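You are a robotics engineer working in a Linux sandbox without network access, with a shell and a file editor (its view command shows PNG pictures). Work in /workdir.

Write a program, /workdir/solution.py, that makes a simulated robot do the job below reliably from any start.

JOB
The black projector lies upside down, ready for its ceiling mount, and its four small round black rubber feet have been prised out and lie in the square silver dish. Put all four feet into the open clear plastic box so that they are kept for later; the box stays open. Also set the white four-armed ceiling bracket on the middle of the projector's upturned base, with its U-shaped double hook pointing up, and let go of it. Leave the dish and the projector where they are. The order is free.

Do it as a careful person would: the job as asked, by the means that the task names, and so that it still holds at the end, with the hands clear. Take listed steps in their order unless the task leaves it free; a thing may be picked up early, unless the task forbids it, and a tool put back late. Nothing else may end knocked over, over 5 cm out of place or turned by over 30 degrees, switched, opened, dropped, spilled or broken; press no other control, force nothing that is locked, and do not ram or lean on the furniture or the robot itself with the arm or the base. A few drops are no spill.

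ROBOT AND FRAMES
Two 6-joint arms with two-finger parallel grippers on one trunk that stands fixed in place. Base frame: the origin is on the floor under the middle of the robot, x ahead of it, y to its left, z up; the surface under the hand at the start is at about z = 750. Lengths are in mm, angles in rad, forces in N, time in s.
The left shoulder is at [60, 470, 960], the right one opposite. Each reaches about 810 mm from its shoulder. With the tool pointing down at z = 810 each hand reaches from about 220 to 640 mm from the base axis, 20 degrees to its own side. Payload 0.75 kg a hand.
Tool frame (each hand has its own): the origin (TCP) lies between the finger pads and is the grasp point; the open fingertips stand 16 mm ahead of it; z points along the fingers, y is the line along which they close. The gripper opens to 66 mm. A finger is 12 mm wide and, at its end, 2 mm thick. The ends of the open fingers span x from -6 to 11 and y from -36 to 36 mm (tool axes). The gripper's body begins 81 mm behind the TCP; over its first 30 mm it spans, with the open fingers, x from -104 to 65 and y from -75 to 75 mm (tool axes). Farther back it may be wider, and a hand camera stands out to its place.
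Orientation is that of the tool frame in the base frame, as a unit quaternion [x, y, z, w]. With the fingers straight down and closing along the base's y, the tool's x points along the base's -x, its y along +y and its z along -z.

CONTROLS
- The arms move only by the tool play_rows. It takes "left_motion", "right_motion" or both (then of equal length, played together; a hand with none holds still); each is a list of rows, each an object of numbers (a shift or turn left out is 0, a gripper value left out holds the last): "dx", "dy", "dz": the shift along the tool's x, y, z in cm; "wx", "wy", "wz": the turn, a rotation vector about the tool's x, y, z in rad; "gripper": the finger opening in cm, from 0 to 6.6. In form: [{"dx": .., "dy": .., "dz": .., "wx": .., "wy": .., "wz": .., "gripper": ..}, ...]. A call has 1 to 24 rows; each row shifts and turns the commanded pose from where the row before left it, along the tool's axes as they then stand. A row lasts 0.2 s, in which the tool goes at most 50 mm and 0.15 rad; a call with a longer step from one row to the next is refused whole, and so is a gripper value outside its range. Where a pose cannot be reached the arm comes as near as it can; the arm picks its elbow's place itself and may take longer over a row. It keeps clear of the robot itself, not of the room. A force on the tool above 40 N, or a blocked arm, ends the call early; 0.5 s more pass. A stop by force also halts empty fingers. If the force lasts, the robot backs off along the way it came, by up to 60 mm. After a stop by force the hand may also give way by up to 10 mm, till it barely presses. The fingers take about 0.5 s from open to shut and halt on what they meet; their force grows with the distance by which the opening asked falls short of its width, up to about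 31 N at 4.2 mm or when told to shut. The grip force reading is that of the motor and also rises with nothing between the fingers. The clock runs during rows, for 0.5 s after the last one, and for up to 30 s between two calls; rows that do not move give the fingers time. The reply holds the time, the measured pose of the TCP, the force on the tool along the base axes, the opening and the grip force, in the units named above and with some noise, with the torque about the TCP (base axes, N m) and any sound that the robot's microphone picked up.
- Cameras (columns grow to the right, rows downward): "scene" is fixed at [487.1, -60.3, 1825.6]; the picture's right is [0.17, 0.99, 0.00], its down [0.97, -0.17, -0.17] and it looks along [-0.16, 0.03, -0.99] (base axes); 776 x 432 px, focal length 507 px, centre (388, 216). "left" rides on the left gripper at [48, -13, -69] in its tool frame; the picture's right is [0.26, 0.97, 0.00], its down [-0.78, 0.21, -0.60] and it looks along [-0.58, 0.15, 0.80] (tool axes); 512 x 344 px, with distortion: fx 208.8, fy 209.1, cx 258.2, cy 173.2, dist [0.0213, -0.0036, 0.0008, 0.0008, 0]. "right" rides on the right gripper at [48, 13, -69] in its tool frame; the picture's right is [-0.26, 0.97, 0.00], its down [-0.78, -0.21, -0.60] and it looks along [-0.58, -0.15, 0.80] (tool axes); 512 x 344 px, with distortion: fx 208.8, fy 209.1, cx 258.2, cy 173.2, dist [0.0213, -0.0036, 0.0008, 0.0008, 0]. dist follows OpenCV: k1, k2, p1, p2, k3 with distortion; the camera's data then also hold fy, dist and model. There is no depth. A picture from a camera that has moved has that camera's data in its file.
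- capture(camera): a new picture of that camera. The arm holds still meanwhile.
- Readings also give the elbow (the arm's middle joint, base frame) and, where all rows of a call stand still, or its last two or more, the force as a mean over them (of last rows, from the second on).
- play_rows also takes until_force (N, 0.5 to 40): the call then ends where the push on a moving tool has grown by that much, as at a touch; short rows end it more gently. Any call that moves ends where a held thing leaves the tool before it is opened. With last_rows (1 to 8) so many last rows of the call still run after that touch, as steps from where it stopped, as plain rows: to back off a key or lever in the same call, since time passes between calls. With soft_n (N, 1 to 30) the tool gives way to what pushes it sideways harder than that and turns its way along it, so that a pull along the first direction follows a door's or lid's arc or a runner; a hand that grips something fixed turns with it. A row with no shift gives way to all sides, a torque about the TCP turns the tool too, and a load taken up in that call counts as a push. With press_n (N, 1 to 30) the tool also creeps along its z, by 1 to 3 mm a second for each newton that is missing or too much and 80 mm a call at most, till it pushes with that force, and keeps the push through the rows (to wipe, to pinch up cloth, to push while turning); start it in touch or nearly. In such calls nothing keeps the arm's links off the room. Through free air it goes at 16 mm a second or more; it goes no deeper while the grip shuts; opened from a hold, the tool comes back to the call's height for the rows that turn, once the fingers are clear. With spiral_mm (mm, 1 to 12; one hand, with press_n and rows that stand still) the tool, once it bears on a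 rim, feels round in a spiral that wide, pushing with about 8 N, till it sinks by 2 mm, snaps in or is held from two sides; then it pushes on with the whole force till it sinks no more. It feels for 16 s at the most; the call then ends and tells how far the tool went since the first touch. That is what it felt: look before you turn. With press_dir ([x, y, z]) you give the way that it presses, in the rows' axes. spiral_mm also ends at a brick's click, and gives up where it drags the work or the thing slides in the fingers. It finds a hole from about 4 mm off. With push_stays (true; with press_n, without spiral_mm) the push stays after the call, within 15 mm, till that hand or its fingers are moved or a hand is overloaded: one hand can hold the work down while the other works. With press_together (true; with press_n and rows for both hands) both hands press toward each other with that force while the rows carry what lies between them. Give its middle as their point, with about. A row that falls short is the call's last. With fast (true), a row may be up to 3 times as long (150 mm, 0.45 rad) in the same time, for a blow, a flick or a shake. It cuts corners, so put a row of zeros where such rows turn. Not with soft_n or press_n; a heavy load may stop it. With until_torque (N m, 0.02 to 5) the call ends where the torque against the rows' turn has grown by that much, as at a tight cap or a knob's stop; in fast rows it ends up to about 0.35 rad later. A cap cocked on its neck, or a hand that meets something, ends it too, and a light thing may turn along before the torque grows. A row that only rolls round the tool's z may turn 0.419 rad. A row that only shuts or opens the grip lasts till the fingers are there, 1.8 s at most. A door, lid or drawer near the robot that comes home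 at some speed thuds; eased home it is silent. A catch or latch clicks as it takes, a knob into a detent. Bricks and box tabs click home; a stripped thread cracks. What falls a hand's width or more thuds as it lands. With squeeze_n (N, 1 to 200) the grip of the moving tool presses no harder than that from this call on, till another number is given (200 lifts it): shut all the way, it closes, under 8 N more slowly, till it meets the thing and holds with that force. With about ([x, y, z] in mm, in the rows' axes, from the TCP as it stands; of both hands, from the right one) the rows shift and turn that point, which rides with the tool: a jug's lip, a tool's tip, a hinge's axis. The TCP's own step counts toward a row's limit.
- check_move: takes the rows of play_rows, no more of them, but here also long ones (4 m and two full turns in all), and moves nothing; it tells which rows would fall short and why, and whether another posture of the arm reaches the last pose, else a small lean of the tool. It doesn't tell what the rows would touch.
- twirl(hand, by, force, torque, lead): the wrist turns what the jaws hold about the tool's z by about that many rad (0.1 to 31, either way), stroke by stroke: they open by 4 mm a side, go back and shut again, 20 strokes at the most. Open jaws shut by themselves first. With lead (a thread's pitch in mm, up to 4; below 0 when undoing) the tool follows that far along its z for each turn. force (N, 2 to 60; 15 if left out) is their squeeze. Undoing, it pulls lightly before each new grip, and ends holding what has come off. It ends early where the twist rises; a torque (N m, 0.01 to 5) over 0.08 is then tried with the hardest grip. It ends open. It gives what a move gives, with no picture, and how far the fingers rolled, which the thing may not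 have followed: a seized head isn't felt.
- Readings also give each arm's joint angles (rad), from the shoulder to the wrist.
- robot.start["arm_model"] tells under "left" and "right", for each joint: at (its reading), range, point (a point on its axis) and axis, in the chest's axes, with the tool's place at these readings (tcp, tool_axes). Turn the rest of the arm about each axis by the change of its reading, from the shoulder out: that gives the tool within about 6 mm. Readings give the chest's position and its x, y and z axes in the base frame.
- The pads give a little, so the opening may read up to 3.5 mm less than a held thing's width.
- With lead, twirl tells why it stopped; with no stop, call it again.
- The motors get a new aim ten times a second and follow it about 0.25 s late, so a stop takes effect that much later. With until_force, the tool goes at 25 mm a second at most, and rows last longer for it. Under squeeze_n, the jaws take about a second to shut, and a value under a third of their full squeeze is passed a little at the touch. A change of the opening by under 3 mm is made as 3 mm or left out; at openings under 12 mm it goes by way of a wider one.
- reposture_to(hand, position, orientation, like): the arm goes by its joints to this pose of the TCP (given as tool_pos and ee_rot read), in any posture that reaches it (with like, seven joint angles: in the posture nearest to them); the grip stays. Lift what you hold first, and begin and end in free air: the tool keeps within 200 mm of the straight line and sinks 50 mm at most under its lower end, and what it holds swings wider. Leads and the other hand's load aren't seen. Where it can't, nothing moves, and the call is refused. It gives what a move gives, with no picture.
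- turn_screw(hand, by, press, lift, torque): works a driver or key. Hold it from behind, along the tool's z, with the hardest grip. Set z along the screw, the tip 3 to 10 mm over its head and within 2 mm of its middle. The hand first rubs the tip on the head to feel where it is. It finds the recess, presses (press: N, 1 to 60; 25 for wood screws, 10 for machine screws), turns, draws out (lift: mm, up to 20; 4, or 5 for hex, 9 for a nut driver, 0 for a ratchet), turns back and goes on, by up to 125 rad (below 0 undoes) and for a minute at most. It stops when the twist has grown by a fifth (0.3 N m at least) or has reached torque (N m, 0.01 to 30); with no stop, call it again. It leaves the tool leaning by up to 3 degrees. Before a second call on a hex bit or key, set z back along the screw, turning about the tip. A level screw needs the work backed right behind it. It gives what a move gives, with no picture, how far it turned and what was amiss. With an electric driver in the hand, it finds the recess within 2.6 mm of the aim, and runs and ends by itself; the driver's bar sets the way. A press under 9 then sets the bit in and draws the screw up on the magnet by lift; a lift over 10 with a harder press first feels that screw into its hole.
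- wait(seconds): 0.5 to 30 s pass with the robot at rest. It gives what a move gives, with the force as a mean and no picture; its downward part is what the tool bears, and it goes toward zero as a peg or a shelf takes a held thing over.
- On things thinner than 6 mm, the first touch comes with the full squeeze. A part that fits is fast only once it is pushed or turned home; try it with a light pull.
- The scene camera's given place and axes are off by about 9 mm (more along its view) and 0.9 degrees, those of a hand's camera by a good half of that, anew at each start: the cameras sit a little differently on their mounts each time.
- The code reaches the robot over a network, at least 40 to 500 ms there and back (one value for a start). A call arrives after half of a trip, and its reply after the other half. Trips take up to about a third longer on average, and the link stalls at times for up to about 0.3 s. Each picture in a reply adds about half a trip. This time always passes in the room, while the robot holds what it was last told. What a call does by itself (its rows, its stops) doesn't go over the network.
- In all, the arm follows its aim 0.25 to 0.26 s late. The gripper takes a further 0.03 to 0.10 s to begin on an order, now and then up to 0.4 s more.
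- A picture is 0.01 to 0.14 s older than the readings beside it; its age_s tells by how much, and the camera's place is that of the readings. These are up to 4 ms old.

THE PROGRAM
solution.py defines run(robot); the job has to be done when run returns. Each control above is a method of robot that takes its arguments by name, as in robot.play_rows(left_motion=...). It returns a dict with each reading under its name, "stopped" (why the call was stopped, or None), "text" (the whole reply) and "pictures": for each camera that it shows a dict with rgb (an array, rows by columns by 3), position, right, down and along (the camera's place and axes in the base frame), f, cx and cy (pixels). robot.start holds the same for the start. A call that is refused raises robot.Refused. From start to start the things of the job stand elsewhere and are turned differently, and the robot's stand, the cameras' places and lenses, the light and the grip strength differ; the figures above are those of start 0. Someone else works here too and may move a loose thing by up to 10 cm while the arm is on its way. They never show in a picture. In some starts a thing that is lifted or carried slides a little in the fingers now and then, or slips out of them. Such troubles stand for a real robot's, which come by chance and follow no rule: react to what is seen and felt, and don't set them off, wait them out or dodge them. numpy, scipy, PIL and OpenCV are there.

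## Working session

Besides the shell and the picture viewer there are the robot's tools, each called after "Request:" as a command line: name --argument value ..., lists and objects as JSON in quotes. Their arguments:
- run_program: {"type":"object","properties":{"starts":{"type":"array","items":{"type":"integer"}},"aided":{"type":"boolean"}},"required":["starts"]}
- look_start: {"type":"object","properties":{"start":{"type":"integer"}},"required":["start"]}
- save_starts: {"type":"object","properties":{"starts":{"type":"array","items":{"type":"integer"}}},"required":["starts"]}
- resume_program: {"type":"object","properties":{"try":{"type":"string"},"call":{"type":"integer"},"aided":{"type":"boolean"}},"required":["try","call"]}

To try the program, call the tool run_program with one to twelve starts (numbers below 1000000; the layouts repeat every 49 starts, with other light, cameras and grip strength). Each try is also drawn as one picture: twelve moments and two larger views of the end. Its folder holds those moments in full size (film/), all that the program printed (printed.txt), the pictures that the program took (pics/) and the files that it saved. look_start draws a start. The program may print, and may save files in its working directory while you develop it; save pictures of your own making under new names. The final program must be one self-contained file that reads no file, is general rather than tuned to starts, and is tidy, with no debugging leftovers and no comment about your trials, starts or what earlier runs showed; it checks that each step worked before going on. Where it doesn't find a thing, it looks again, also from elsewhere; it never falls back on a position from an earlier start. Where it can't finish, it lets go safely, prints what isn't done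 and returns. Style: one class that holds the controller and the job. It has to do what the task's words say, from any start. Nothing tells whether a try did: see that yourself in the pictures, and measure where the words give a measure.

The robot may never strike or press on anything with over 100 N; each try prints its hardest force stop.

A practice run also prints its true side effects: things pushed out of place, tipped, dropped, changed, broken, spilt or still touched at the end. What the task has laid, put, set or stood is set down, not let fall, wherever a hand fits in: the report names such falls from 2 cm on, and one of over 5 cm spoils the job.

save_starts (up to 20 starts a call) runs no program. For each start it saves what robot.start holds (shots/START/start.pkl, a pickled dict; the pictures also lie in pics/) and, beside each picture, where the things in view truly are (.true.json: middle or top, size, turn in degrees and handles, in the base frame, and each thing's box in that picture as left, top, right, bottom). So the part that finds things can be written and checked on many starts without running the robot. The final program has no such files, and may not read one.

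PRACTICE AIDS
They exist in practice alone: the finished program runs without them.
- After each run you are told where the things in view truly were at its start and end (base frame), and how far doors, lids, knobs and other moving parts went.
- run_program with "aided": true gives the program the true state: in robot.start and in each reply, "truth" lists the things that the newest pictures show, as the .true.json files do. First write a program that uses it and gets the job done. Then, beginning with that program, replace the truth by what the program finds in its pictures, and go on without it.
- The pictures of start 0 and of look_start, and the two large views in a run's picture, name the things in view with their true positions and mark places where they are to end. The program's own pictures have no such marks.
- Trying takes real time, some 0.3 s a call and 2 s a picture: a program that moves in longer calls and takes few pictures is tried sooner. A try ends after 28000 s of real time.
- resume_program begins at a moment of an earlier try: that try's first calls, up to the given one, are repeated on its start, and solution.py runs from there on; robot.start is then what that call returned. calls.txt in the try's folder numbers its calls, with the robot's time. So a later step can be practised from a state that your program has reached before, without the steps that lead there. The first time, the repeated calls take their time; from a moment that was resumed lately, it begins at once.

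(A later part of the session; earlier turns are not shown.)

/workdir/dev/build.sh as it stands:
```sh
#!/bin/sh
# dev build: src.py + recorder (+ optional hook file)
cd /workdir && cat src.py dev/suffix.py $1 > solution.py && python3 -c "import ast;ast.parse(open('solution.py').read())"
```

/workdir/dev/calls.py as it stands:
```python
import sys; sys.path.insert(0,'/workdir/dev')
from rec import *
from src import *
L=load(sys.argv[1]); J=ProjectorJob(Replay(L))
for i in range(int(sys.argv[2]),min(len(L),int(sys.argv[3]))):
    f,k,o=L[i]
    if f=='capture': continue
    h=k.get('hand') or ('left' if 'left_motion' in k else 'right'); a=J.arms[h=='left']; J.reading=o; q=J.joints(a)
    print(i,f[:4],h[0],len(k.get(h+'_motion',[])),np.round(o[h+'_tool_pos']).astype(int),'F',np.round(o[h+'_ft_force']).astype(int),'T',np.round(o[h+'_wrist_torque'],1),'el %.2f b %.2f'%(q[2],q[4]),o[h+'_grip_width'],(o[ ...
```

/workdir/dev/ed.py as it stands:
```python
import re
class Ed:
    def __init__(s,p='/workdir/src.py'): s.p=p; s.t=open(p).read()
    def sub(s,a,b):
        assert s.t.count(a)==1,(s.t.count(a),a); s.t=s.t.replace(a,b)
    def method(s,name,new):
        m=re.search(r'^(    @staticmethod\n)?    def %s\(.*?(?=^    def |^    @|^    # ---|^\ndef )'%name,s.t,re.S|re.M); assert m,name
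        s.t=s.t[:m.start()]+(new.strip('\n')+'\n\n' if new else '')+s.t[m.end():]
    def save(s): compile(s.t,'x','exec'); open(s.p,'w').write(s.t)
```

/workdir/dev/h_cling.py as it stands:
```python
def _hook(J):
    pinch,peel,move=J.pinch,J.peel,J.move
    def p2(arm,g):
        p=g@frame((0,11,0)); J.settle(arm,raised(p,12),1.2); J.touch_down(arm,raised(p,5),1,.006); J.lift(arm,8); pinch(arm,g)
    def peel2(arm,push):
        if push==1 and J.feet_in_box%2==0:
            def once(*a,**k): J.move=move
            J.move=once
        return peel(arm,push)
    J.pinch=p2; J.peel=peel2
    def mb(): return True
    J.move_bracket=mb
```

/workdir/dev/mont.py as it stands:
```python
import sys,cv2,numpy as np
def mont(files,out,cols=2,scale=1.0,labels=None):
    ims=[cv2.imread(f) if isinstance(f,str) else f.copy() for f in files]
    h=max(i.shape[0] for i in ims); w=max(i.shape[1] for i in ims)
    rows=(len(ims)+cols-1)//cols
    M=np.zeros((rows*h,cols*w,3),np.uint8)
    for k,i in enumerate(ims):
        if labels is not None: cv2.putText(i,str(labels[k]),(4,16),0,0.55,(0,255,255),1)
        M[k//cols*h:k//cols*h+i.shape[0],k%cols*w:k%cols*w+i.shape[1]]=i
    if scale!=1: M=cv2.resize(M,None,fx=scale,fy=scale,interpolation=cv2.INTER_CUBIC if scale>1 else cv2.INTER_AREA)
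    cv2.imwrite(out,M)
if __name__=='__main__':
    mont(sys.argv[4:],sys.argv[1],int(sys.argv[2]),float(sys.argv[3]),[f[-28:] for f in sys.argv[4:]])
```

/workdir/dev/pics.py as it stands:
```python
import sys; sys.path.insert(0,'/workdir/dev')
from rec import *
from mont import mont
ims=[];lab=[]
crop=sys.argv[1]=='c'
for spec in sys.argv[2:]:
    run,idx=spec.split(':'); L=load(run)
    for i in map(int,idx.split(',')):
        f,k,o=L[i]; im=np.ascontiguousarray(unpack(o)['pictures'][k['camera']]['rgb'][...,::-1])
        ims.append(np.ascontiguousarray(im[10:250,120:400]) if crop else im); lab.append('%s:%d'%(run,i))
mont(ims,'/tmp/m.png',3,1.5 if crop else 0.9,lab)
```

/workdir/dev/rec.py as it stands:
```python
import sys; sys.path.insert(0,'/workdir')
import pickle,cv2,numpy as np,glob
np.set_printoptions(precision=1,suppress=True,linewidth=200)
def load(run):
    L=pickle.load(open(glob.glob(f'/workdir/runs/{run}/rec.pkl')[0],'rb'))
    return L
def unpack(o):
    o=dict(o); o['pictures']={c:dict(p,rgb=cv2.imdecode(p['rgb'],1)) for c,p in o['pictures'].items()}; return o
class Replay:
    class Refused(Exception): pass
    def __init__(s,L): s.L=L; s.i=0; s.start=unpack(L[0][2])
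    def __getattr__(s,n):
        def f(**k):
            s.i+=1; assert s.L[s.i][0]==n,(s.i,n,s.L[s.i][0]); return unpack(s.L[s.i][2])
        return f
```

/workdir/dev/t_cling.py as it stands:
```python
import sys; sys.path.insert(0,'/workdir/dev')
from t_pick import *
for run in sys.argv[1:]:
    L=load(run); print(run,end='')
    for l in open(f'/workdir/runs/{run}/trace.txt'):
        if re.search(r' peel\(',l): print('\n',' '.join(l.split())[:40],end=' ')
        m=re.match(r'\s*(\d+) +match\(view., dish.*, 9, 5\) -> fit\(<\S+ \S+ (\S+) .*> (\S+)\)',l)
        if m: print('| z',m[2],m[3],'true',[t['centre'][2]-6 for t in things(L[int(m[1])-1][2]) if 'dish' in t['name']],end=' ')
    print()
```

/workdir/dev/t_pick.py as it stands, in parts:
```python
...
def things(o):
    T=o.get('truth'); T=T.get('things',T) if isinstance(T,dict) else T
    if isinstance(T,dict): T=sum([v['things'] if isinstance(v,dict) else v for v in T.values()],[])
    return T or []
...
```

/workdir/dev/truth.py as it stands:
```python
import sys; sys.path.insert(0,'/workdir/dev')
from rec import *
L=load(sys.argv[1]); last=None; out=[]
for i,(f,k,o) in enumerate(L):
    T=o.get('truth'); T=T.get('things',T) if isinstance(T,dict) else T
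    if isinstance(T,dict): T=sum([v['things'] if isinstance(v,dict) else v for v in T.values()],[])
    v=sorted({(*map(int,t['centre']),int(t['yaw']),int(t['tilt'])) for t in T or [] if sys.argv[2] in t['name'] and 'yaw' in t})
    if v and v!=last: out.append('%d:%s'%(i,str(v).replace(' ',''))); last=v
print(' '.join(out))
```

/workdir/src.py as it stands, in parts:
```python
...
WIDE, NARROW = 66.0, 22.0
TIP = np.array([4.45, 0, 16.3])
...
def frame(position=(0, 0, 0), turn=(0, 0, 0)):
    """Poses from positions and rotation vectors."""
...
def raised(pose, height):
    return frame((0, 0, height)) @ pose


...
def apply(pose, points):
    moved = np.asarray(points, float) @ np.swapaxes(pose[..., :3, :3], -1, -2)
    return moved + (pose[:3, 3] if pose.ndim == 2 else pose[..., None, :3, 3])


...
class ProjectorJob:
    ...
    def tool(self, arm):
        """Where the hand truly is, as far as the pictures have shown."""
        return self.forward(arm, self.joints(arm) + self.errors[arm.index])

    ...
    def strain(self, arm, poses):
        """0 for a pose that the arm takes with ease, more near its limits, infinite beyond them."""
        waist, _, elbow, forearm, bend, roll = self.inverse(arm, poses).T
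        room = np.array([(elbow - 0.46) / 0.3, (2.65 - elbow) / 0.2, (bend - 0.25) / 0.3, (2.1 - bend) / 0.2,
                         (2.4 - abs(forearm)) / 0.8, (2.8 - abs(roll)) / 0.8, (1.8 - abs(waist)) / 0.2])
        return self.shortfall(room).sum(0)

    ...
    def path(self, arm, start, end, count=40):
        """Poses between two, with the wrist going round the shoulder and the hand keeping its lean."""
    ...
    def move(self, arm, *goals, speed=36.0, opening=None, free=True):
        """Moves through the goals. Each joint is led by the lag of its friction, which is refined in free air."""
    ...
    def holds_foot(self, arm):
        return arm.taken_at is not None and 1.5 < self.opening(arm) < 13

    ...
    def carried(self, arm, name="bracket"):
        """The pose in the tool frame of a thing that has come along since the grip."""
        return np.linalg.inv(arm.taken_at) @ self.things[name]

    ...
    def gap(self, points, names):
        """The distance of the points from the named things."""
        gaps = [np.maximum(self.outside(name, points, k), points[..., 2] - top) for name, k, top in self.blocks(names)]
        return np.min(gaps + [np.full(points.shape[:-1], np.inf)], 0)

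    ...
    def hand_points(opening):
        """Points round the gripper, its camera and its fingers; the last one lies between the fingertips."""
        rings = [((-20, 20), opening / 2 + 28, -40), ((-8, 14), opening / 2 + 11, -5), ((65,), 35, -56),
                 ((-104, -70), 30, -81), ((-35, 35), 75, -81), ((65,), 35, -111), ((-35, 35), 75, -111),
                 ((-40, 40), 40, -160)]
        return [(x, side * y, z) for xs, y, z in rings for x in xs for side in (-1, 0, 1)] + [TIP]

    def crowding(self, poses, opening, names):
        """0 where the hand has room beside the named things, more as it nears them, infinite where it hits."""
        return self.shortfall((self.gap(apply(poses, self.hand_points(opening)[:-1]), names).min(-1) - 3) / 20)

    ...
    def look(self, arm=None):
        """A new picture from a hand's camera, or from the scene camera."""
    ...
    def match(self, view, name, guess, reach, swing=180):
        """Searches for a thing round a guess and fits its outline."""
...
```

```bash
cd /workdir; export OMP_NUM_THREADS=1; t(){ awk -v a=$2 -v b=$3 '$1>=a && $1<=b' runs/$1/trace.txt | grep -vE "match|learn|settle" | sed 's/lag.*\]\]//; s/-> None//' | cut -c1-150; }; t 023_start53 60 72;  t 023_start53 146 182; t 023_start20 17 28; python3 dev/truth.py 023_start20 "screw dish" | cut -c1-400
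```

```text
 60   pinch(R, <354.2 -19.7 770.3 y-2.7 t0.0>) 
 60     move(R, <354.2 -19.7 780.3 y-2.7 t0.0>)  err [1.0, 1.7, -0.5] rot 0.4  g 22.2
 61     move(R, <354.2 -19.7 780.3 y-2.7 t0.0>)  err [0.5, -0.2, -1.5] rot 0.1  g 22.2
 62    touch_down(R, <354.2 -19.7 770.3 y-2.7 t0.0>, 0.5, 0.0) 
 62     move(R, <354.2 -19.7 770.8 y-2.7 t0.0>)  err [1.4, -0.1, 1.8] rot 0.3  g 21.9
 63     move(R, <354.2 -19.7 769.2 y-2.7 t0.0>)  err [1.5, 0.2, 2.8] rot 0.3  g 22.2
 64     move(R, <354.2 -19.7 767.6 y-2.7 t0.0>)  err [1.1, 1.4, 4.7] rot 0.4  g 22.2
 65    move(R, <354.2 -19.7 773.1 y-2.7 t0.0>)  err [0.1, -0.0, 0.5] rot 0.1  g 22.2
 66    move(R, <354.2 -19.7 772.3 y-2.7 t0.0>)  err [0.7, 0.2, 1.1] rot 0.1  g 22.2
 67    grip(R, 0) -> 9.0
 68   peel(R, 1) -> True
 68    move(R, <354.8 -22.1 772.2 y-2.8 t9.1>)  err [2.2, 1.0, 3.8] rot 0.6  g 9.0
 69    move(R, <354.9 -19.5 803.4 y-2.8 t0.1>)  err [-0.8, -0.5, -1.4] rot 0.4  g 9.0
 71  put_foot(R) -> False
 71   inspect(R, box, (-10, 0, 50), 73.0) 
 71    move(R, <298.8 -232.3 860.0 y73.0 t0.0>)  err [1.3, -0.2, -0.3] rot 0.3  g 9.0
146    move(R, <312.7 -220.6 851.1 y73.4 t0.1>)  err [-1.3, -0.9, -0.7] rot 0.2  g 18.0
147 stow_foot() -> False
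147  inspect(R, dish, (-10, 0, 100), 66.0) -> viewR
147   move(R, <329.5 -8.1 861.5 y59.7 t0.0>)  err [0.9, -1.5, -0.4] rot 0.3  g 65.7
149  feet_in(viewR, [335.2, 1.2, 750.0], 60) -> ([316.4, 20.5, 754.0])
149  pick_foot(R, [316.4, 20.5, 754.0]) -> False
149   move(R, <320.9 20.7 792.3 y2.4 t0.0>)  err [-1.0, 2.0, -1.9] rot 0.2  g 21.9
151   feet_in(viewR, [316.4, 20.5, 754.0], 110) -> ([316.7, 21.5, 754.0])
151    move(R, <320.7 32.7 782.3 y2.4 t0.0>)  err [0.9, -0.1, 2.1] rot 0.1  g 21.9
152    move(R, <320.7 32.7 782.3 y2.4 t0.0>)  err [0.7, 0.3, 2.4] rot 0.1  g 21.9
153    move(R, <320.7 32.7 782.3 y2.4 t0.0>)  err [1.3, -0.1, 3.3] rot 0.3  g 21.9
154    move(R, <320.7 32.7 782.3 y2.4 t0.0>)  err [1.7, 1.4, 3.3] rot 0.4  g 21.9
155    move(R, <320.7 32.7 782.3 y2.4 t0.0>)  err [0.8, 0.7, 2.1] rot 0.4  g 21.9
156   touch_down(R, <320.7 32.7 775.3 y2.4 t0.0>, 1, 0.0) 
156    move(R, <320.7 32.7 776.3 y2.4 t0.0>)  err [1.7, 2.4, 7.6] rot 0.9  g 21.9
157   move(R, <322.4 34.9 791.9 y2.6 t0.8>)  err [0.3, 0.6, -2.6] rot 0.2  g 21.9
158   pinch(R, <321.2 21.7 770.3 y2.4 t0.0>) 
158     move(R, <321.2 21.7 780.3 y2.4 t0.0>)  err [-0.4, -0.7, -1.6] rot 0.2  g 21.9
159    touch_down(R, <321.2 21.7 770.3 y2.4 t0.0>, 0.5, 0.0) 
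159     move(R, <321.2 21.7 770.8 y2.4 t0.0>)  err [0.2, 0.4, 4.0] rot 0.2  g 21.9
160    move(R, <321.2 21.7 775.6 y2.4 t0.0>)  err [-0.8, 0.9, 0.9] rot 0.2  g 21.9
161    move(R, <321.2 21.7 774.8 y2.4 t0.0>)  err [-1.2, 1.1, 0.6] rot 0.2  g 21.9
162    grip(R, 0) -> 0.0
163  free_hand(R) 
163   let_go(R) 
163    grip(R, 18.0) -> 18.0
164    move(R, <320.7 23.2 852.6 y2.5 t0.4>)  err [-1.3, -0.1, 0.1] rot 0.1  g 18.0
165 stow_foot() -> False
165  inspect(R, dish, (-10, 0, 100), 66.0) -> viewR
165   move(R, <330.5 -6.7 861.5 y59.7 t0.0>)  err [-0.6, -1.7, -2.9] rot 0.5  g 65.7
167  feet_in(viewR, [335.7, 5.3, 750.0], 60) -> ([316.1, 26.3, 754.0])
167  pick_foot(R, [316.1, 26.3, 754.0]) -> True
167   move(R, <319.8 25.3 792.4 y2.7 t5.0>)  err [-0.8, 0.1, -0.4] rot 0.1  g 22.2
169   feet_in(viewR, [316.1, 26.3, 754.0], 110) -> ([316.7, 27.4, 754.0])
169    move(R, <319.9 37.3 783.3 y2.7 t5.0>)  err [0.0, -1.5, -2.1] rot 0.3  g 22.2
170    move(R, <319.9 37.3 783.3 y2.7 t5.0>)  err [0.1, 1.2, 2.5] rot 0.4  g 22.2
171    move(R, <319.9 37.3 783.3 y2.7 t5.0>)  err [-0.4, 0.1, -0.7] rot 0.2  g 22.2
172   touch_down(R, <319.9 37.3 776.3 y2.7 t5.0>, 1, 0.0) 
172    move(R, <319.9 37.3 777.3 y2.7 t5.0>)  err [0.2, 1.3, 1.8] rot 0.3  g 22.2
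173    move(R, <319.9 37.3 775.6 y2.7 t5.0>)  err [0.1, 2.0, 3.6] rot 0.5  g 22.2
174   move(R, <320.0 39.2 787.1 y2.7 t5.4>)  err [-0.3, 0.2, 0.0] rot 0.1  g 22.2
175   pinch(R, <320.4 26.4 770.4 y2.7 t5.0>) 
175     move(R, <320.4 26.4 780.4 y2.7 t5.0>)  err [-0.5, -0.7, -1.2] rot 0.1  g 22.2
176    touch_down(R, <320.4 26.4 770.4 y2.7 t5.0>, 0.5, 0.0) 
176     move(R, <320.4 26.4 770.9 y2.7 t5.0>)  err [0.4, 1.3, 2.6] rot 0.2  g 22.2
177     move(R, <320.4 26.4 769.2 y2.7 t5.0>)  err [0.1, 1.7, 3.8] rot 0.3  g 22.5
178    move(R, <320.4 26.4 773.9 y2.7 t5.0>)  err [-0.4, -0.2, -0.6] rot 0.0  g 22.2
179    grip(R, 0) -> 9.0
180   peel(R, 1) -> True
180    move(R, <320.1 23.6 771.8 y2.9 t13.7>)  err [0.3, 0.7, 1.8] rot 0.1  g 9.0
181    move(R, <320.0 26.1 803.2 y2.7 t5.0>)  err [-0.3, -0.6, -1.2] rot 0.4  g 9.0
 17   move(R, <339.7 -36.4 784.4 y55.7 t0.5>)  err [0.3, 0.4, 1.2] rot 0.2  g 21.7
 18   pinch(R, <348.8 -44.9 770.3 y55.6 t0.0>) 
 18     move(R, <348.8 -44.9 780.3 y55.6 t0.0>)  err [-1.1, 0.1, 1.4] rot 0.1  g 21.7
 19    touch_down(R, <348.8 -44.9 770.3 y55.6 t0.0>, 0.5, 0.0) 
 19     move(R, <348.8 -44.9 770.8 y55.6 t0.0>)  err [-1.6, 0.0, 1.2] rot 0.4  g 21.5
 20     move(R, <348.8 -44.9 769.3 y55.6 t0.0>)  err [-0.3, 1.4, 3.0] rot 0.2  g 21.5
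 21     move(R, <348.8 -44.9 767.7 y55.6 t0.0>)  err [-0.1, 2.2, 5.0] rot 0.4  g 21.7
 22    move(R, <348.8 -44.9 773.6 y55.6 t0.0>)  err [0.1, 0.1, -1.3] rot 0.2  g 21.7
 23    grip(R, 0) -> 8.9
 24   peel(R, 1) CUT stopped in row 6 (right hand): the held thing left the tool;
 24    move(R, <348.9 -44.8 782.2 y55.7 t0.1>, <348.9 -44.8 802.2 y55.7 t0.1>) CUT stopped in row 6 (right hand): the held thing left the tool;
 25 free_hand(R) 
 25  let_go(R) 
 25   grip(R, 18.0) -> 18.1
 26   move(R, <349.8 -44.5 876.1 y55.9 t0.0>)  err [-0.5, 1.1, -2.5] rot 0.2  g 18.1
 26    sync(R) 
 28 stow_foot() -> False
 28  inspect(R, dish, (-10, 0, 100), 66.0) -> viewR
 28   move(R, <324.7 -38.0 861.5 y58.5 t0.0>)  err [1.2, 0.0, 0.9] rot 0.3  g 65.9
0:[(330,-50,756,-90,0)] 20:[(331,-49,756,-90,0)] 21:[(332,-49,756,-90,0)] 22:[(332,-48,756,-90,0)] 24:[(335,-51,756,-89,0)] 34:[(335,-51,756,-88,0)] 67:[(336,-50,756,-88,0)] 70:[(336,-49,756,-88,0)] 88:[(336,-48,756,-88,0)] 120:[(337,-47,756,-88,0)] 122:[(337,-46,756,-88,0)] 123:[(337,-47,756,-88,0)] 126:[(336,-47,756,-88,0)]
```

```bash
cd /workdir; cat > /tmp/e.py <<'E'
import sys; sys.path.insert(0,'dev')
from ed import Ed
e=Ed()
e.sub("for push in (1, 3, 5))","for push in (2, 4, 6))")
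e.sub("cost = cost + self.strain(arm, poses) + self.crowding(poses, opening, names)","cost = cost + self.strain(arm, poses) + 2 * self.crowding(poses, opening, names)")
e.method('peel','''
    def turned(self, arm, height, turn):
        """The pose of the grip, raised and turned about the fingertips to the side with more room."""
        poses = raised(arm.taken_at, height) @ frame(TIP, np.outer([1, -1], turn)) @ frame(-TIP)
        return poses[self.gap(apply(poses, self.hand_points(NARROW)), TALL).min(1).argmax()]

    def peel(self, arm, push):
        """Tips the held foot against the dish, to which rubber can cling, and lifts it; tells whether it came alone."""
        self.move(arm, self.turned(arm, -push, (0.16, 0, 0)), speed=15.0, free=False)
        self.move(arm, raised(self.tool(arm), 12), self.turned(arm, 35, (0, 0, 0.35)), speed=20.0)
        view = self.look(arm)
        lying = self.match(view, "dish", self.things["dish"], 9, 5)
        hanging = self.match(view, "dish", self.tool(arm) @ self.carried(arm, "dish"), 9, 5)
        share = min(0.8, max(0.5, lying.matched / (lying.seen + 0.01)))
        return self.holds_foot(arm) and hanging.matched < max(0.2, share * hanging.seen)
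''')
e.sub('''cost, NARROW, ("box", "bracket", "projector"))''','cost, NARROW, TALL)')
e.sub('''(82, -108, 96, 116, 8, 120))}
''','''(82, -108, 96, 116, 8, 120))}
TALL = ("box", "bracket", "projector")
''')
e.save()
E
python3 /tmp/e.py; sed -i 's/push==1/push==2/' dev/h_cling.py
sh dev/build.sh dev/h_cling.py
```

```text
(no output)
```

Request:
run_program --starts '[74,55,82]' --aided true

```text
start 74: the program ran to its end; ended at 234 s after 126 calls; force stops 0; side effects: none; picture: runs/024_start74/film.png
truly, at the start (base frame, mm): rubber foot middle [312.0, -32.0, 756.0], turned -90.0 degrees; food box middle [335.0, -207.0, 780.0], turned 83.0 degrees; rubber foot middle [312.0, -68.0, 756.0], turned -90.0 degrees; rubber foot middle [348.0, -32.0, 756.0], turned -90.0 degrees; rubber foot middle [348.0, -68.0, 756.0], turned -90.0 degrees; ceiling bracket middle [560.0, -150.0, 775.0], turned -90.0 degrees; projector middle [365.0, 468.0, 810.0], turned 1.0 degrees; screw dish middle [330.0, -50.0, 756.0], turned -90.0 degrees; first bracket arm middle [481.0, -135.0, 767.0], slid to 0.0 (shut -46.0, open 24.0); first arm pivot middle [502.0, -147.0, 774.0], turned to 0.0 degrees (shut -60.0, open 40.0); bracket yoke middle [560.0, -150.0, 792.0], turned to 0.0 degrees (shut 0.0, open 360.0); fourth arm pivot middle [563.0, -211.0, 774.0], turned to -0.0 degrees (shut -60.0, open 40.0); fourth bracket arm middle [576.0, -233.0, 767.0], slid to 0.0 (shut -48.0, open 22.0); second arm pivot middle [557.0, -90.0, 774.0], turned to 0.0 degrees (shut -60.0, open 40.0); second bracket arm middle [544.0, -67.0, 767.0], slid to -0.0 (shut -48.0, open 22.0); tilt foot middle [383.0, 372.0, 857.0], turned 1.0 degrees
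truly, at the end (base frame, mm): rubber foot middle [327.0, -200.0, 757.0], turned -141.0 degrees; food box middle [335.0, -206.0, 780.0], turned 83.0 degrees; rubber foot middle [334.0, -216.0, 757.0], turned -171.0 degrees; rubber foot middle [323.0, -239.0, 757.0], turned -157.0 degrees; rubber foot middle [335.0, -185.0, 757.0], turned -116.0 degrees; ceiling bracket middle [560.0, -150.0, 775.0], turned -90.0 degrees; projector middle [365.0, 468.0, 810.0], turned 1.0 degrees; screw dish middle [336.0, -45.0, 756.0], turned -93.0 degrees; dust filter middle [222.0, 494.0, 817.0], turned 1.0 degrees; lid middle [380.0, -600.0, 763.0], turned -90.0 degrees; tilt foot middle [383.0, 372.0, 857.0], turned 1.0 degrees; focus ring middle [450.0, 324.0, 822.0], turned to 20.0 degrees (shut 0.0, open 120.0); lens cap middle [450.0, 314.0, 822.0], turned 1.0 degrees
truly, parts that move: first bracket arm slides from -46 (shut) to 24 (open) mm: 0 at the start, 0 to 0 on the way, 0 at the end; first arm pivot turns from -60 (shut) to 40 (open) degrees: 0 at the start, 0 to 0 on the way, 0 at the end; bracket yoke turns from 0 (shut) to 360 (open) degrees: 0 at the start, 0 to 0 on the way, 0 at the end; fourth arm pivot turns from -60 (shut) to 40 (open) degrees: -0 at the start, -0 to -0 on the way, -0 at the end; fourth bracket arm slides from -48 (shut) to 22 (open) mm: 0 at the start, 0 to 0 on the way, 0 at the end; second arm pivot turns from -60 (shut) to 40 (open) degrees: 0 at the start, 0 to 0 on the way, 0 at the end; second bracket arm slides from -48 (shut) to 22 (open) mm: -0 at the start, -0 to -0 on the way, -0 at the end; focus ring turns from 0 (shut) to 120 (open) degrees: 20 at the start, 20 to 20 on the way, 20 at the end
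stow_foot was cut short: stopped in row 6 (right hand): the held thing left the tool; the commanded pose is now the measured one
Not done: the bracket was not seen on the middle of the projector.
calls 127 seated False cpu 6 feet 4

start 55: the program ran to its end; ended at 662 s after 412 calls; force stops 0; side effects: none; picture: runs/024_start55/film.png
truly, at the start (base frame, mm): food box middle [301.0, -346.0, 780.0], turned -108.0 degrees; rubber foot middle [348.0, -32.0, 756.0], turned -90.0 degrees; rubber foot middle [348.0, -68.0, 756.0], turned -90.0 degrees; ceiling bracket middle [560.0, -150.0, 775.0], turned -90.0 degrees; projector middle [419.0, 410.0, 810.0], turned -49.0 degrees; screw dish middle [330.0, -50.0, 756.0], turned -90.0 degrees; lens cap middle [357.0, 246.0, 822.0], turned -49.0 degrees; focus ring middle [364.0, 252.0, 822.0], turned to 20.0 degrees (shut 0.0, open 120.0); tilt foot middle [358.0, 335.0, 857.0], turned -49.0 degrees; first bracket arm middle [481.0, -135.0, 767.0], slid to 0.0 (shut -46.0, open 24.0); bracket yoke middle [560.0, -150.0, 792.0], turned to 0.0 degrees (shut 0.0, open 360.0); fourth arm pivot middle [563.0, -211.0, 774.0], turned to -0.0 degrees (shut -60.0, open 40.0); second bracket arm middle [544.0, -67.0, 767.0], slid to -0.0 (shut -48.0, open 22.0); fourth bracket arm middle [576.0, -233.0, 767.0], slid to 0.0 (shut -48.0, open 22.0); third arm pivot middle [618.0, -153.0, 774.0], turned to -0.0 degrees (shut -60.0, open 40.0); third bracket arm middle [629.0, -159.0, 767.0], slid to -0.0 (shut -34.0, open 36.0)
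truly, at the end (base frame, mm): food box middle [301.0, -346.0, 780.0], turned -108.0 degrees; rubber foot middle [314.0, -324.0, 757.0], turned -166.0 degrees; rubber foot middle [355.0, -69.0, 756.0], turned -154.0 degrees; ceiling bracket middle [560.0, -150.0, 775.0], turned -90.0 degrees; projector middle [419.0, 410.0, 810.0], turned -49.0 degrees; screw dish middle [330.0, -45.0, 756.0], turned -92.0 degrees; dust filter middle [348.0, 536.0, 817.0], turned -49.0 degrees; lid middle [380.0, -600.0, 763.0], turned -90.0 degrees; tilt foot middle [358.0, 335.0, 857.0], turned -49.0 degrees
truly, parts that move: focus ring turns from 0 (shut) to 120 (open) degrees: 20 at the start, 20 to 20 on the way, 20 at the end; first bracket arm slides from -46 (shut) to 24 (open) mm: 0 at the start, 0 to 0 on the way, 0 at the end; bracket yoke turns from 0 (shut) to 360 (open) degrees: 0 at the start, 0 to 0 on the way, 0 at the end; fourth arm pivot turns from -60 (shut) to 40 (open) degrees: -0 at the start, -0 to -0 on the way, -0 at the end; second bracket arm slides from -48 (shut) to 22 (open) mm: -0 at the start, -0 to -0 on the way, -0 at the end; fourth bracket arm slides from -48 (shut) to 22 (open) mm: 0 at the start, 0 to 0 on the way, 0 at the end; third arm pivot turns from -60 (shut) to 40 (open) degrees: -0 at the start, -0 to -0 on the way, -0 at the end; third bracket arm slides from -34 (shut) to 36 (open) mm: -0 at the start, -0 to -0 on the way, -0 at the end
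stow_foot was cut short: right hand out of reach, approached as far as the arm can
stow_foot was cut short: right hand out of reach, approached as far as the arm can
stow_foot was cut short: right hand out of reach, approached as far as the arm can
stow_foot was cut short: right hand out of reach, approached as far as the arm can
stow_foot was cut short: right hand out of reach, approached as far as the arm can
stow_foot was cut short: right hand out of reach, approached as far as the arm can
stow_foot was cut short: right hand out of reach, approached as far as the arm can
stow_foot was cut short: right hand out of reach, approached as far as the arm can
stow_foot was cut short: right hand out of reach, approached as far as the arm can
Not done: only 3 of 4 rubber feet were seen in the box.
Not done: the bracket was not seen on the middle of the projector.
calls 413 seated False cpu 23 feet 3

start 82: the program ran to its end; ended at 645 s after 418 calls; force stops 0; side effects: none; picture: runs/024_start82/film.png
truly, at the start (base frame, mm): rubber foot middle [262.0, -32.0, 756.0], turned -90.0 degrees; food box middle [303.0, -249.0, 780.0], turned 163.0 degrees; rubber foot middle [262.0, -68.0, 756.0], turned -90.0 degrees; rubber foot middle [298.0, -32.0, 756.0], turned -90.0 degrees; rubber foot middle [298.0, -68.0, 756.0], turned -90.0 degrees; ceiling bracket middle [510.0, -150.0, 775.0], turned -90.0 degrees; projector middle [390.0, 310.0, 810.0], turned -20.0 degrees; screw dish middle [280.0, -50.0, 756.0], turned -90.0 degrees; lens cap middle [413.0, 136.0, 822.0], turned -20.0 degrees; focus ring middle [416.0, 145.0, 822.0], turned to 20.0 degrees (shut 0.0, open 120.0); tilt foot middle [372.0, 215.0, 857.0], turned -20.0 degrees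; second bracket arm middle [494.0, -67.0, 767.0], slid to -0.0 (shut -48.0, open 22.0); first bracket arm middle [431.0, -135.0, 767.0], slid to 0.0 (shut -46.0, open 24.0); first arm pivot middle [452.0, -147.0, 774.0], turned to 0.0 degrees (shut -60.0, open 40.0); bracket yoke middle [510.0, -149.0, 792.0], turned to 0.0 degrees (shut 0.0, open 360.0); third arm pivot middle [568.0, -153.0, 774.0], turned to -0.0 degrees (shut -60.0, open 40.0)
truly, at the end (base frame, mm): food box middle [304.0, -248.0, 780.0], turned 163.0 degrees; ceiling bracket middle [510.0, -150.0, 775.0], turned -90.0 degrees; projector middle [390.0, 310.0, 810.0], turned -20.0 degrees; screw dish middle [277.0, -48.0, 756.0], turned -95.0 degrees; lid middle [330.0, -600.0, 763.0], turned -90.0 degrees; dust filter middle [268.0, 387.0, 817.0], turned -20.0 degrees; video lead plug middle [570.0, -570.0, 755.0], turned 0.0 degrees
truly, parts that move: focus ring turns from 0 (shut) to 120 (open) degrees: 20 at the start, 20 to 20 on the way, 20 at the end; second bracket arm slides from -48 (shut) to 22 (open) mm: -0 at the start, -0 to -0 on the way, -0 at the end; first bracket arm slides from -46 (shut) to 24 (open) mm: 0 at the start, 0 to 0 on the way, 0 at the end; first arm pivot turns from -60 (shut) to 40 (open) degrees: 0 at the start, 0 to 0 on the way, 0 at the end; bracket yoke turns from 0 (shut) to 360 (open) degrees: 0 at the start, 0 to 0 on the way, 0 at the end; third arm pivot turns from -60 (shut) to 40 (open) degrees: -0 at the start, -0 to -0 on the way, -0 at the end; second arm pivot turns from -60 (shut) to 40 (open) degrees: 0 at the start, 0 to 0 on the way, 0 at the end; fourth arm pivot turns from -60 (shut) to 40 (open) degrees: -0 at the start, -0 to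 -0 on the way, -0 at the end
stow_foot was cut short: the hand does not get to its place
stow_foot was cut short: the hand does not get to its place
stow_foot was cut short: the hand does not get to its place
stow_foot was cut short: the hand does not get to its place
stow_foot was cut short: the hand does not get to its place
stow_foot was cut short: the hand does not get to its place
stow_foot was cut short: the hand does not get to its place
stow_foot was cut short: the hand does not get to its place
stow_foot was cut short: the hand does not get to its place
stow_foot was cut short: the hand does not get to its place
stow_foot was cut short: the hand does not get to its place
stow_foot was cut short: the hand does not get to its place
stow_foot was cut short: the hand does not get to its place
stow_foot was cut short: the hand does not get to its place
stow_foot was cut short: the hand does not get to its place
stow_foot was cut short: the hand does not get to its place
stow_foot was cut short: the hand does not get to its place
stow_foot was cut short: the hand does not get to its place
stow_foot was cut short: the hand does not get to its place
stow_foot was cut short: the hand does not get to its place
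stow_foot was cut short: the hand does not get to its place
stow_foot was cut short: the hand does not get to its place
Not done: only 2 of 4 rubber feet were seen in the box.
Not done: the bracket was not seen on the middle of the projector.
calls 419 seated False cpu 12 feet 2
```

```bash
cd /workdir; export OMP_NUM_THREADS=1; cat > dev/tr.sh <<'E'
#!/bin/sh
awk -v a=$2 -v b=$3 '$1>=a && $1<=b' /workdir/runs/$1/trace.txt | grep -vE "${4:-match|learn|settle}" | sed 's/lag.*\]\]//; s/-> None//' | cut -c1-${5:-150}
E
chmod +x dev/tr.sh; python3 dev/t_cling.py 024_start74 024_start55 024_start82; grep -E " (stow_foot|pick_foot|put_foot|feet_in)" runs/024_start55/trace.txt | cut -c1-150 | head -60;  grep -m1 -B14 -A8 "settle.*CUT" runs/024_start82/trace.txt | cut -c1-200
```

```text
024_start74
 20 peel(R, 2) CUT stopped in row 6 (righ 
 38 peel(R, 2) -> True | z 748.9 0.29/0.55 true [750.0] | z 783.8 0.10/0.46 true [750.0] 
 62 peel(R, 2) -> True | z 746.0 0.26/0.49 true [750.0] | z 785.4 0.10/0.38 true [750.0] 
 86 peel(R, 2) -> True | z 751.4 0.57/0.57 true [750.0] | z 785.5 0.04/0.51 true [750.0] 
 113 peel(R, 2) -> True | z 750.0 0.50/0.50 true [750.0] | z 786.1 0.31/0.39 true [750.0] 
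024_start55
 23 peel(R, 2) -> True | z 750.2 0.32/0.40 true [750.0] | z 785.4 0.08/0.32 true [750.0] 
 51 peel(R, 2) -> True | z 750.1 0.45/0.45 true [750.0] | z 785.2 0.21/0.38 true [750.0] 
 81 peel(R, 2) -> False | z 750.2 0.24/0.43 true [785.0] | z 785.1 0.32/0.32 true [785.0] 
 83 peel(R, 4) -> True | z 748.3 0.20/0.40 true [750.0] | z 785.6 0.14/0.29 true [750.0] 
024_start82
 23 peel(R, 2) -> False | z 749.3 0.14/0.54 true [783.0] | z 782.7 0.45/0.45 true [783.0] 
 25 peel(R, 4) -> True | z 749.7 0.55/0.55 true [750.0] | z 783.9 0.18/0.40 true [750.0] 
 52 peel(R, 2) -> True | z 750.1 0.54/0.54 true [750.0] | z 786.2 0.10/0.46 true [750.0] 
  6 stow_foot() -> False
  8  feet_in(viewR, [339.1, -55.1, 750.0], 60) -> ([320.5, -73.7, 754.0], [321.1, -37.5, 754.0], [356.7, -74.2, 754.0], [357.2, -38.0, 754.0])
  8  pick_foot(R, [357.2, -38.0, 754.0]) -> True
 10   feet_in(viewR, [357.2, -38.0, 754.0], 110) -> ([321.8, -36.7, 754.0], [357.4, -73.8, 754.0], [358.2, -37.5, 754.0])
 25  put_foot(R) -> True
 33 stow_foot() -> False
 35  feet_in(viewR, [335.9, -51.0, 750.0], 60) -> ([317.2, -33.6, 754.0], [317.8, -69.7, 754.0], [354.2, -69.1, 754.0])
 35  pick_foot(R, [317.2, -33.6, 754.0]) -> True
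 37   feet_in(viewR, [317.2, -33.6, 754.0], 110) -> ([318.3, -69.2, 754.0], [354.8, -68.6, 754.0])
 39   feet_in(viewR, [318.3, -69.2, 754.0], 110) -> ([317.9, -69.1, 754.0], [347.5, -36.7, 754.0])
 54  put_foot(R) -> True
 62 stow_foot() -> False
 64  feet_in(viewR, [335.8, -49.6, 750.0], 60) -> ([347.5, -34.9, 754.0], [354.0, -67.7, 754.0])
 64  pick_foot(R, [347.5, -34.9, 754.0]) -> True
 66   feet_in(viewR, [347.5, -34.9, 754.0], 110) -> ([347.8, -34.6, 754.0], [354.2, -67.4, 754.0])
 86  put_foot(R) -> True
 94 stow_foot() CUT right hand out of reach, approached as far as the arm can
 96  feet_in(viewR, [335.3, -47.8, 750.0], 60) -> ()
 98   feet_in(viewR, [307.8, -347.5, 750.0], 90) -> ([295.8, -368.4, 753.0], [304.8, -337.5, 753.0], [320.8, -325.5, 753.0])
100   feet_in(viewR, [307.2, -347.6, 750.0], 90) -> ([295.7, -368.2, 753.0], [304.7, -337.1, 753.0], [320.8, -325.3, 753.0])
102   feet_in(viewR, [308.3, -348.0, 750.0], 90) -> ([296.6, -368.7, 753.0], [305.8, -337.7, 753.0], [321.8, -325.7, 753.0])
104  feet_in(viewS, [323.0, -196.9, 750.0], 350) -> ([236.2, -215.0, 750.0], [242.8, -303.9, 750.0], [234.3, -263.6, 750.0], [235.7, -240.7, 750.0])
106  feet_in(viewR, [323.0, -196.9, 750.0], 130) -> ([323.4, -324.3, 753.0])
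108  feet_in(viewR, [236.2, -215.0, 750.0], 130) -> ()
110  feet_in(viewR, [235.7, -240.7, 750.0], 130) -> ()
112  feet_in(viewR, [234.3, -263.6, 750.0], 130) -> ([325.3, -324.9, 753.0])
114  feet_in(viewR, [242.8, -303.9, 750.0], 130) -> ([322.8, -324.0, 753.0])
116  feet_in(viewR, [336.9, -45.6, 750.0], 130) -> ()
118  feet_in(viewR, [309.0, -348.3, 750.0], 130) -> ([296.9, -367.5, 753.0], [305.8, -336.4, 753.0], [321.8, -324.5, 753.0])
120  feet_in(viewR, [493.0, -196.9, 750.0], 130) -> ()
122  feet_in(viewR, [408.0, -49.7, 750.0], 130) -> ()
124  feet_in(viewR, [238.0, -49.7, 750.0], 130) -> ()
126  feet_in(viewR, [153.0, -196.9, 750.0], 130) -> ()
128  feet_in(viewR, [238.0, -344.2, 750.0], 130) -> ([299.9, -366.9, 753.0], [322.2, -323.3, 753.0], [213.1, -433.8, 750.0])
128  pick_foot(R, [213.1, -433.8, 750.0]) CUT right hand out of reach, approached as far as the arm can
132 stow_foot() -> True
134  feet_in(viewR, [336.9, -45.8, 750.0], 60) -> ()
136   feet_in(viewR, [308.7, -347.1, 750.0], 90) -> ([297.1, -368.1, 753.0], [306.1, -336.9, 753.0], [322.1, -325.1, 753.0])
138   feet_in(viewR, [308.2, -347.3, 750.0], 90) -> ([297.0, -368.0, 753.0], [305.8, -336.9, 753.0], [322.0, -325.0, 753.0])
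140   feet_in(viewR, [309.2, -347.6, 750.0], 90) -> ([297.7, -368.5, 753.0], [306.8, -337.4, 753.0], [322.8, -325.5, 753.0])
142  feet_in(viewS, [323.0, -196.2, 750.0], 350) -> ([242.7, -303.4, 750.0], [234.8, -265.1, 750.0], [235.6, -240.3, 750.0])
144  feet_in(viewR, [323.0, -196.2, 750.0], 130) -> ([324.0, -323.7, 753.0])
146  feet_in(viewR, [235.6, -240.3, 750.0], 130) -> ()
148  feet_in(viewR, [234.8, -265.1, 750.0], 130) -> ([325.3, -324.3, 753.0])
150  feet_in(viewR, [242.7, -303.4, 750.0], 130) -> ([323.6, -323.5, 753.0])
152  feet_in(viewR, [336.7, -44.6, 750.0], 130) -> ()
154  feet_in(viewR, [309.3, -347.8, 750.0], 130) -> ([297.6, -367.5, 753.0], [306.4, -336.4, 753.0], [322.5, -324.5, 753.0])
156  feet_in(viewR, [493.0, -196.2, 750.0], 130) -> ()
158  feet_in(viewR, [408.0, -49.0, 750.0], 130) -> ()
160  feet_in(viewR, [238.0, -49.0, 750.0], 130) -> ()
162  feet_in(viewR, [153.0, -196.2, 750.0], 130) -> ()
164  feet_in(viewR, [238.0, -343.4, 750.0], 130) -> ([301.0, -366.7, 753.0], [310.2, -335.5, 753.0], [323.2, -322.9, 753.0])
166  feet_in(viewR, [408.0, -343.4, 750.0], 130) -> ()
166 stow_foot() CUT right hand out of reach, approached as far as the arm can
168  feet_in(viewR, [336.9, -44.9, 750.0], 60) -> ()
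170   feet_in(viewR, [309.2, -346.6, 750.0], 90) -> ([297.8, -367.6, 753.0], [306.7, -336.6, 753.0], [322.7, -324.7, 753.0])
172   feet_in(viewR, [308.7, -346.7, 750.0], 90) -> ([297.6, -367.5, 753.0], [306.5, -336.4, 753.0], [322.5, -324.5, 753.0])
174   feet_in(viewR, [309.8, -347.3, 750.0], 90) -> ([298.4, -368.3, 753.0], [307.4, -337.2, 753.0], [323.5, -325.3, 753.0])
176  feet_in(viewS, [323.5, -196.0, 750.0], 350) -> ([243.0, -303.1, 750.0])
178  feet_in(viewR, [323.5, -196.0, 750.0], 130) -> ([323.8, -323.4, 753.0])
 67   match(viewR, dish, <279.0 -49.6 750.0 y-5.3 t0.0>, 20, 10) -> fit(<279.1 -49.7 749.6 y-5.2 t0.1> 1.00/1.00)
 67   learn(viewR, dish) -> None now <279.0 -49.6 750.0 y-5.3 t0.0> errs [-1.1, -0.2, -0.2, 0.3, 2.1, -0.2]
 67  feet_in(viewR, [279.0, -49.6, 750.0], 60) -> ([262.3, -30.4, 754.0], [294.2, -69.0, 754.0])
 67  pick_foot(R, [294.2, -69.0, 754.0]) CUT the hand does not get to its place
 67   move(R, <296.5 -65.2 792.3 y59.7 t0.0>) -> None err [-9.5, 0.3, -1.9] rot 2.0 lag [[34, -32, 2, -40, 1, 40], [39, -1, 10, -33, -5, 40]] g 22.1
 68   settle(R, <296.5 -65.2 792.3 y59.7 t0.0>, 4.0) -> None
 68    move(R, <296.5 -65.2 792.3 y59.7 t0.0>) -> None err [-7.2, 3.8, -1.8] rot 2.2 lag [[33, -33, 1, -40, 2, 40], [39, -3, 10, -36, -4, 40]] g 22.1
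 69    move(R, <296.5 -65.2 792.3 y59.7 t0.0>) -> None err [-2.7, 9.1, 10.7] rot 2.6 lag [[33, -23, 4, -40, 2, 40], [39, 0, 11, -39, -2, 40]] g 22.1
 70    move(R, <296.5 -65.2 792.3 y59.7 t0.0>) -> None err [-8.8, 0.7, -2.5] rot 1.8 lag [[31, -23, 2, -40, 2, 40], [38, 0, 7, -40, -2, 40]] g 22.1
 71    move(R, <296.5 -65.2 792.3 y59.7 t0.0>) -> None err [-4.4, 4.3, 2.7] rot 2.0 lag [[32, -20, 2, -40, 3, 40], [38, 1, 7, -40, -2, 40]] g 22.1
 72    move(R, <296.5 -65.2 792.3 y59.7 t0.0>) -> None err [-6.7, 3.3, -2.9] rot 2.0 lag [[32, -21, 3, -40, 3, 40], [37, -3, 7, -40, -2, 40]] g 22.1
 74   match(viewR, dish, <279.0 -49.6 750.0 y-5.3 t0.0>, 20, 10) -> fit(<281.0 -48.1 749.6 y1.0 t0.1> 0.26/0.65)
 74   match(viewR, dish, <279.0 -49.6 750.0 y-5.3 t0.0>, 140, 180) -> fit(<281.0 -48.1 749.6 y1.0 t0.1> 0.26/0.65)
 74   feet_in(viewR, [294.2, -69.0, 754.0], 110) -> ([259.4, -32.3, 754.0], [293.2, -70.2, 754.0])
 74   settle(R, <286.0 -60.8 782.3 y59.7 t0.0>, 1.2) CUT the hand does not get to its place
 74    move(R, <286.0 -60.8 782.3 y59.7 t0.0>) -> None err [-8.0, 3.7, -1.4] rot 2.1 lag [[31, -22, 2, -40, 4, 40], [34, -4, 7, -40, -2, 40]] g 22.1
 75    move(R, <286.0 -60.8 782.3 y59.7 t0.0>) -> None err [-4.7, 4.5, 4.4] rot 2.0 lag [[32, -18, 3, -40, 2, 40], [34, -3, 7, -40, -3, 40]] g 22.1
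 76    move(R, <286.0 -60.8 782.3 y59.7 t0.0>) -> None err [-7.4, 4.3, -0.5] rot 2.1 lag [[31, -18, 3, -40, 3, 40], [32, -4, 7, -40, -3, 40]] g 22.1
 77    move(R, <286.0 -60.8 782.3 y59.7 t0.0>) -> None err [-5.2, 3.9, -0.1] rot 1.8 lag [[30, -17, 2, -40, 5, 40], [32, -3, 7, -40, 1, 40]] g 22.1
 78    move(R, <286.0 -60.8 782.3 y59.7 t0.0>) -> None err [-6.6, 2.2, -0.0] rot 1.8 lag [[30, -17, 1, -40, 4, 40], [32, -3, 6, -40, 0, 40]] g 22.1
 79 free_hand(R) -> None
 79  let_go(R) -> None
 79   grip(R, 18.0) -> 17.9
```

```bash
cd /workdir; export OMP_NUM_THREADS=1; python3 dev/pics.py c 024_start55:9,36,65,95,133,115; python3 dev/calls.py 024_start55 127 132; grep -E "^ *[0-9]+ +move" runs/024_start82/trace.txt | awk '$1>=50 && $1<=67' | sed 's/-> None//' | cut -c1-200; grep -E "^ *[0-9]+ +move" runs/024_start82/trace.txt | awk '$1>=22 && $1<=38' | sed 's/-> None//' | cut -c1-200
```

```text
128 play r 8 [ 208 -433  831] F [2 3 8] T [-0.1  0.3  0. ] el 2.56 b 0.71 22.3 
129 play r 2 [ 208 -433  829] F [-2 -2  3] T [ 0.1 -0.2 -0. ] el 2.56 b 0.70 18.3 
130 repo r 0 [ 207 -433  829] F [-4 -1  5] T [ 0.1 -0.1 -0. ] el 2.56 b 0.70 18.3 
131 play r 8 [ 211 -431  906] F [6 3 3] T [-0.1  0.3 -0. ] el 2.41 b 1.11 18.3 
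 50    move(R, <261.3 -61.8 771.7 y63.6 t0.0>)  err [-1.0, -0.4, -0.3] rot 0.2 lag [[0, -9, 3, 0, 4, 6], [1, 0, 4, -2, -3, 0]] g 21.6
 52    move(R, <258.0 -60.9 769.1 y63.5 t9.2>)  err [0.0, 1.7, 2.8] rot 3.6 lag [[0, -9, 3, 0, 4, 6], [1, 0, 4, -2, -3, 0]] g 8.8
 53    move(R, <258.8 -61.6 806.3 y83.6 t0.2>)  err [2.9, -1.8, 1.5] rot 3.6 lag [[10, -6, 1, -3, 4, 16], [4, 0, 3, -12, -3, 3]] g 8.8
 55    move(R, <298.5 -262.3 860.0 y72.3 t0.0>)  err [4.6, -0.8, -7.8] rot 3.3 lag [[20, -16, 4, -13, 2, 26], [7, -3, 13, -15, -4, 6]] g 8.8
 57    move(R, <279.2 -243.2 845.3 y72.3 t0.0>)  err [1.1, -1.9, -3.2] rot 3.0 lag [[23, -23, 4, -23, 0, 29], [17, -5, 14, -18, -4, 16]] g 8.8
 58    move(R, <279.2 -243.2 845.3 y72.3 t0.0>)  err [1.6, -0.8, -2.8] rot 2.7 lag [[26, -29, 5, -33, 0, 32], [27, -6, 16, -21, -4, 26]] g 8.8
 59    move(R, <279.2 -243.2 845.3 y72.3 t0.0>)  err [1.4, 0.1, -1.6] rot 2.5 lag [[29, -34, 6, -40, 0, 35], [37, -8, 19, -24, -4, 36]] g 8.8
 60    move(R, <279.2 -243.2 820.9 y72.3 t0.0>)  err [-4.6, -0.1, -5.9] rot 2.8 lag [[29, -34, 6, -40, 0, 35], [37, -8, 19, -24, -4, 36]] g 8.8
 61    move(R, <279.2 -243.2 798.1 y72.3 t0.0>)  err [-4.8, 2.2, -5.8] rot 2.9 lag [[29, -34, 6, -40, 0, 35], [37, -8, 19, -24, -4, 36]] g 8.8
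 62    move(R, <279.2 -243.2 775.3 y72.3 t0.0>)  err [-6.8, 3.3, -3.2] rot 3.2 lag [[29, -34, 6, -40, 0, 35], [37, -8, 19, -24, -4, 36]] g 8.6
 64    move(R, <273.9 -240.0 847.1 y73.6 t2.6>)  err [1.2, 2.0, 1.7] rot 2.4 lag [[36, -34, 10, -40, -1, 38], [40, -8, 20, -27, -8, 40]] g 17.7
 65   move(R, <274.4 -58.4 861.5 y62.5 t0.0>)  err [-5.0, 0.4, 1.7] rot 1.7 lag [[36, -33, 4, -40, -1, 40], [40, -3, 18, -30, -6, 40]] g 66.0
 67   move(R, <296.5 -65.2 792.3 y59.7 t0.0>)  err [-9.5, 0.3, -1.9] rot 2.0 lag [[34, -32, 2, -40, 1, 40], [39, -1, 10, -33, -5, 40]] g 22.1
 23    move(R, <306.4 -30.9 807.3 y40.7 t0.1>)  err [0.2, -0.7, -2.7] rot 0.2 lag [[0, -4, 3, 2, -1, -1], [3, -2, 5, 1, -1, 0]] g 8.8
 25    move(R, <307.4 -31.2 768.1 y60.8 t9.2>)  err [0.7, 1.1, 3.9] rot 0.5 lag [[0, -4, 3, 2, -1, -1], [3, -2, 5, 1, -1, 0]] g 8.8
 26    move(R, <306.4 -30.9 807.3 y40.7 t0.1>)  err [-1.6, 1.1, -0.7] rot 0.2 lag [[0, -5, 2, 1, -1, 0], [1, -2, 5, 1, 0, 0]] g 8.8
 28    move(R, <304.2 -260.6 860.0 y72.6 t0.0>)  err [-0.8, -0.5, -1.7] rot 0.1 lag [[-1, -6, 2, 1, 1, 0], [1, -3, 3, 1, 0, 0]] g 8.8
 30    move(R, <324.6 -263.1 845.3 y72.4 t0.0>)  err [-0.5, -1.3, 0.2] rot 0.1 lag [[1, -6, 0, 0, 2, 2], [1, -1, 2, 1, 1, 1]] g 8.8
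 31    move(R, <324.6 -263.1 822.1 y72.4 t0.0>)  err [0.7, 0.5, 0.6] rot 0.2 lag [[1, -6, 0, 0, 2, 2], [1, -1, 2, 1, 1, 1]] g 8.8
 32    move(R, <324.6 -263.1 798.7 y72.4 t0.0>)  err [0.7, 0.5, -0.2] rot 0.2 lag [[1, -6, 0, 0, 2, 2], [1, -1, 2, 1, 1, 1]] g 8.8
 33    move(R, <324.6 -263.1 775.3 y72.4 t0.0>)  err [0.7, 0.9, 0.7] rot 0.4 lag [[1, -6, 0, 0, 2, 2], [1, -1, 2, 1, 1, 1]] g 8.8
 35    move(R, <325.3 -262.3 851.0 y72.0 t0.1>)  err [0.0, 2.0, -1.1] rot 0.2 lag [[-1, -9, 2, 0, 2, 2], [0, -2, 3, 0, 0, 0]] g 17.9
 36   move(R, <277.4 -60.6 861.5 y62.0 t0.0>)  err [-1.8, -2.6, 0.3] rot 0.4 lag [[-1, -8, -2, 1, 1, 1], [-1, 1, 2, 1, -2, -2]] g 66.0
 38   move(R, <263.6 -60.1 792.3 y63.6 t0.0>)  err [1.5, -0.4, -0.5] rot 0.1 lag [[0, -9, -1, 1, 0, 3], [1, 0, 3, 0, -2, -2]] g 21.6
```

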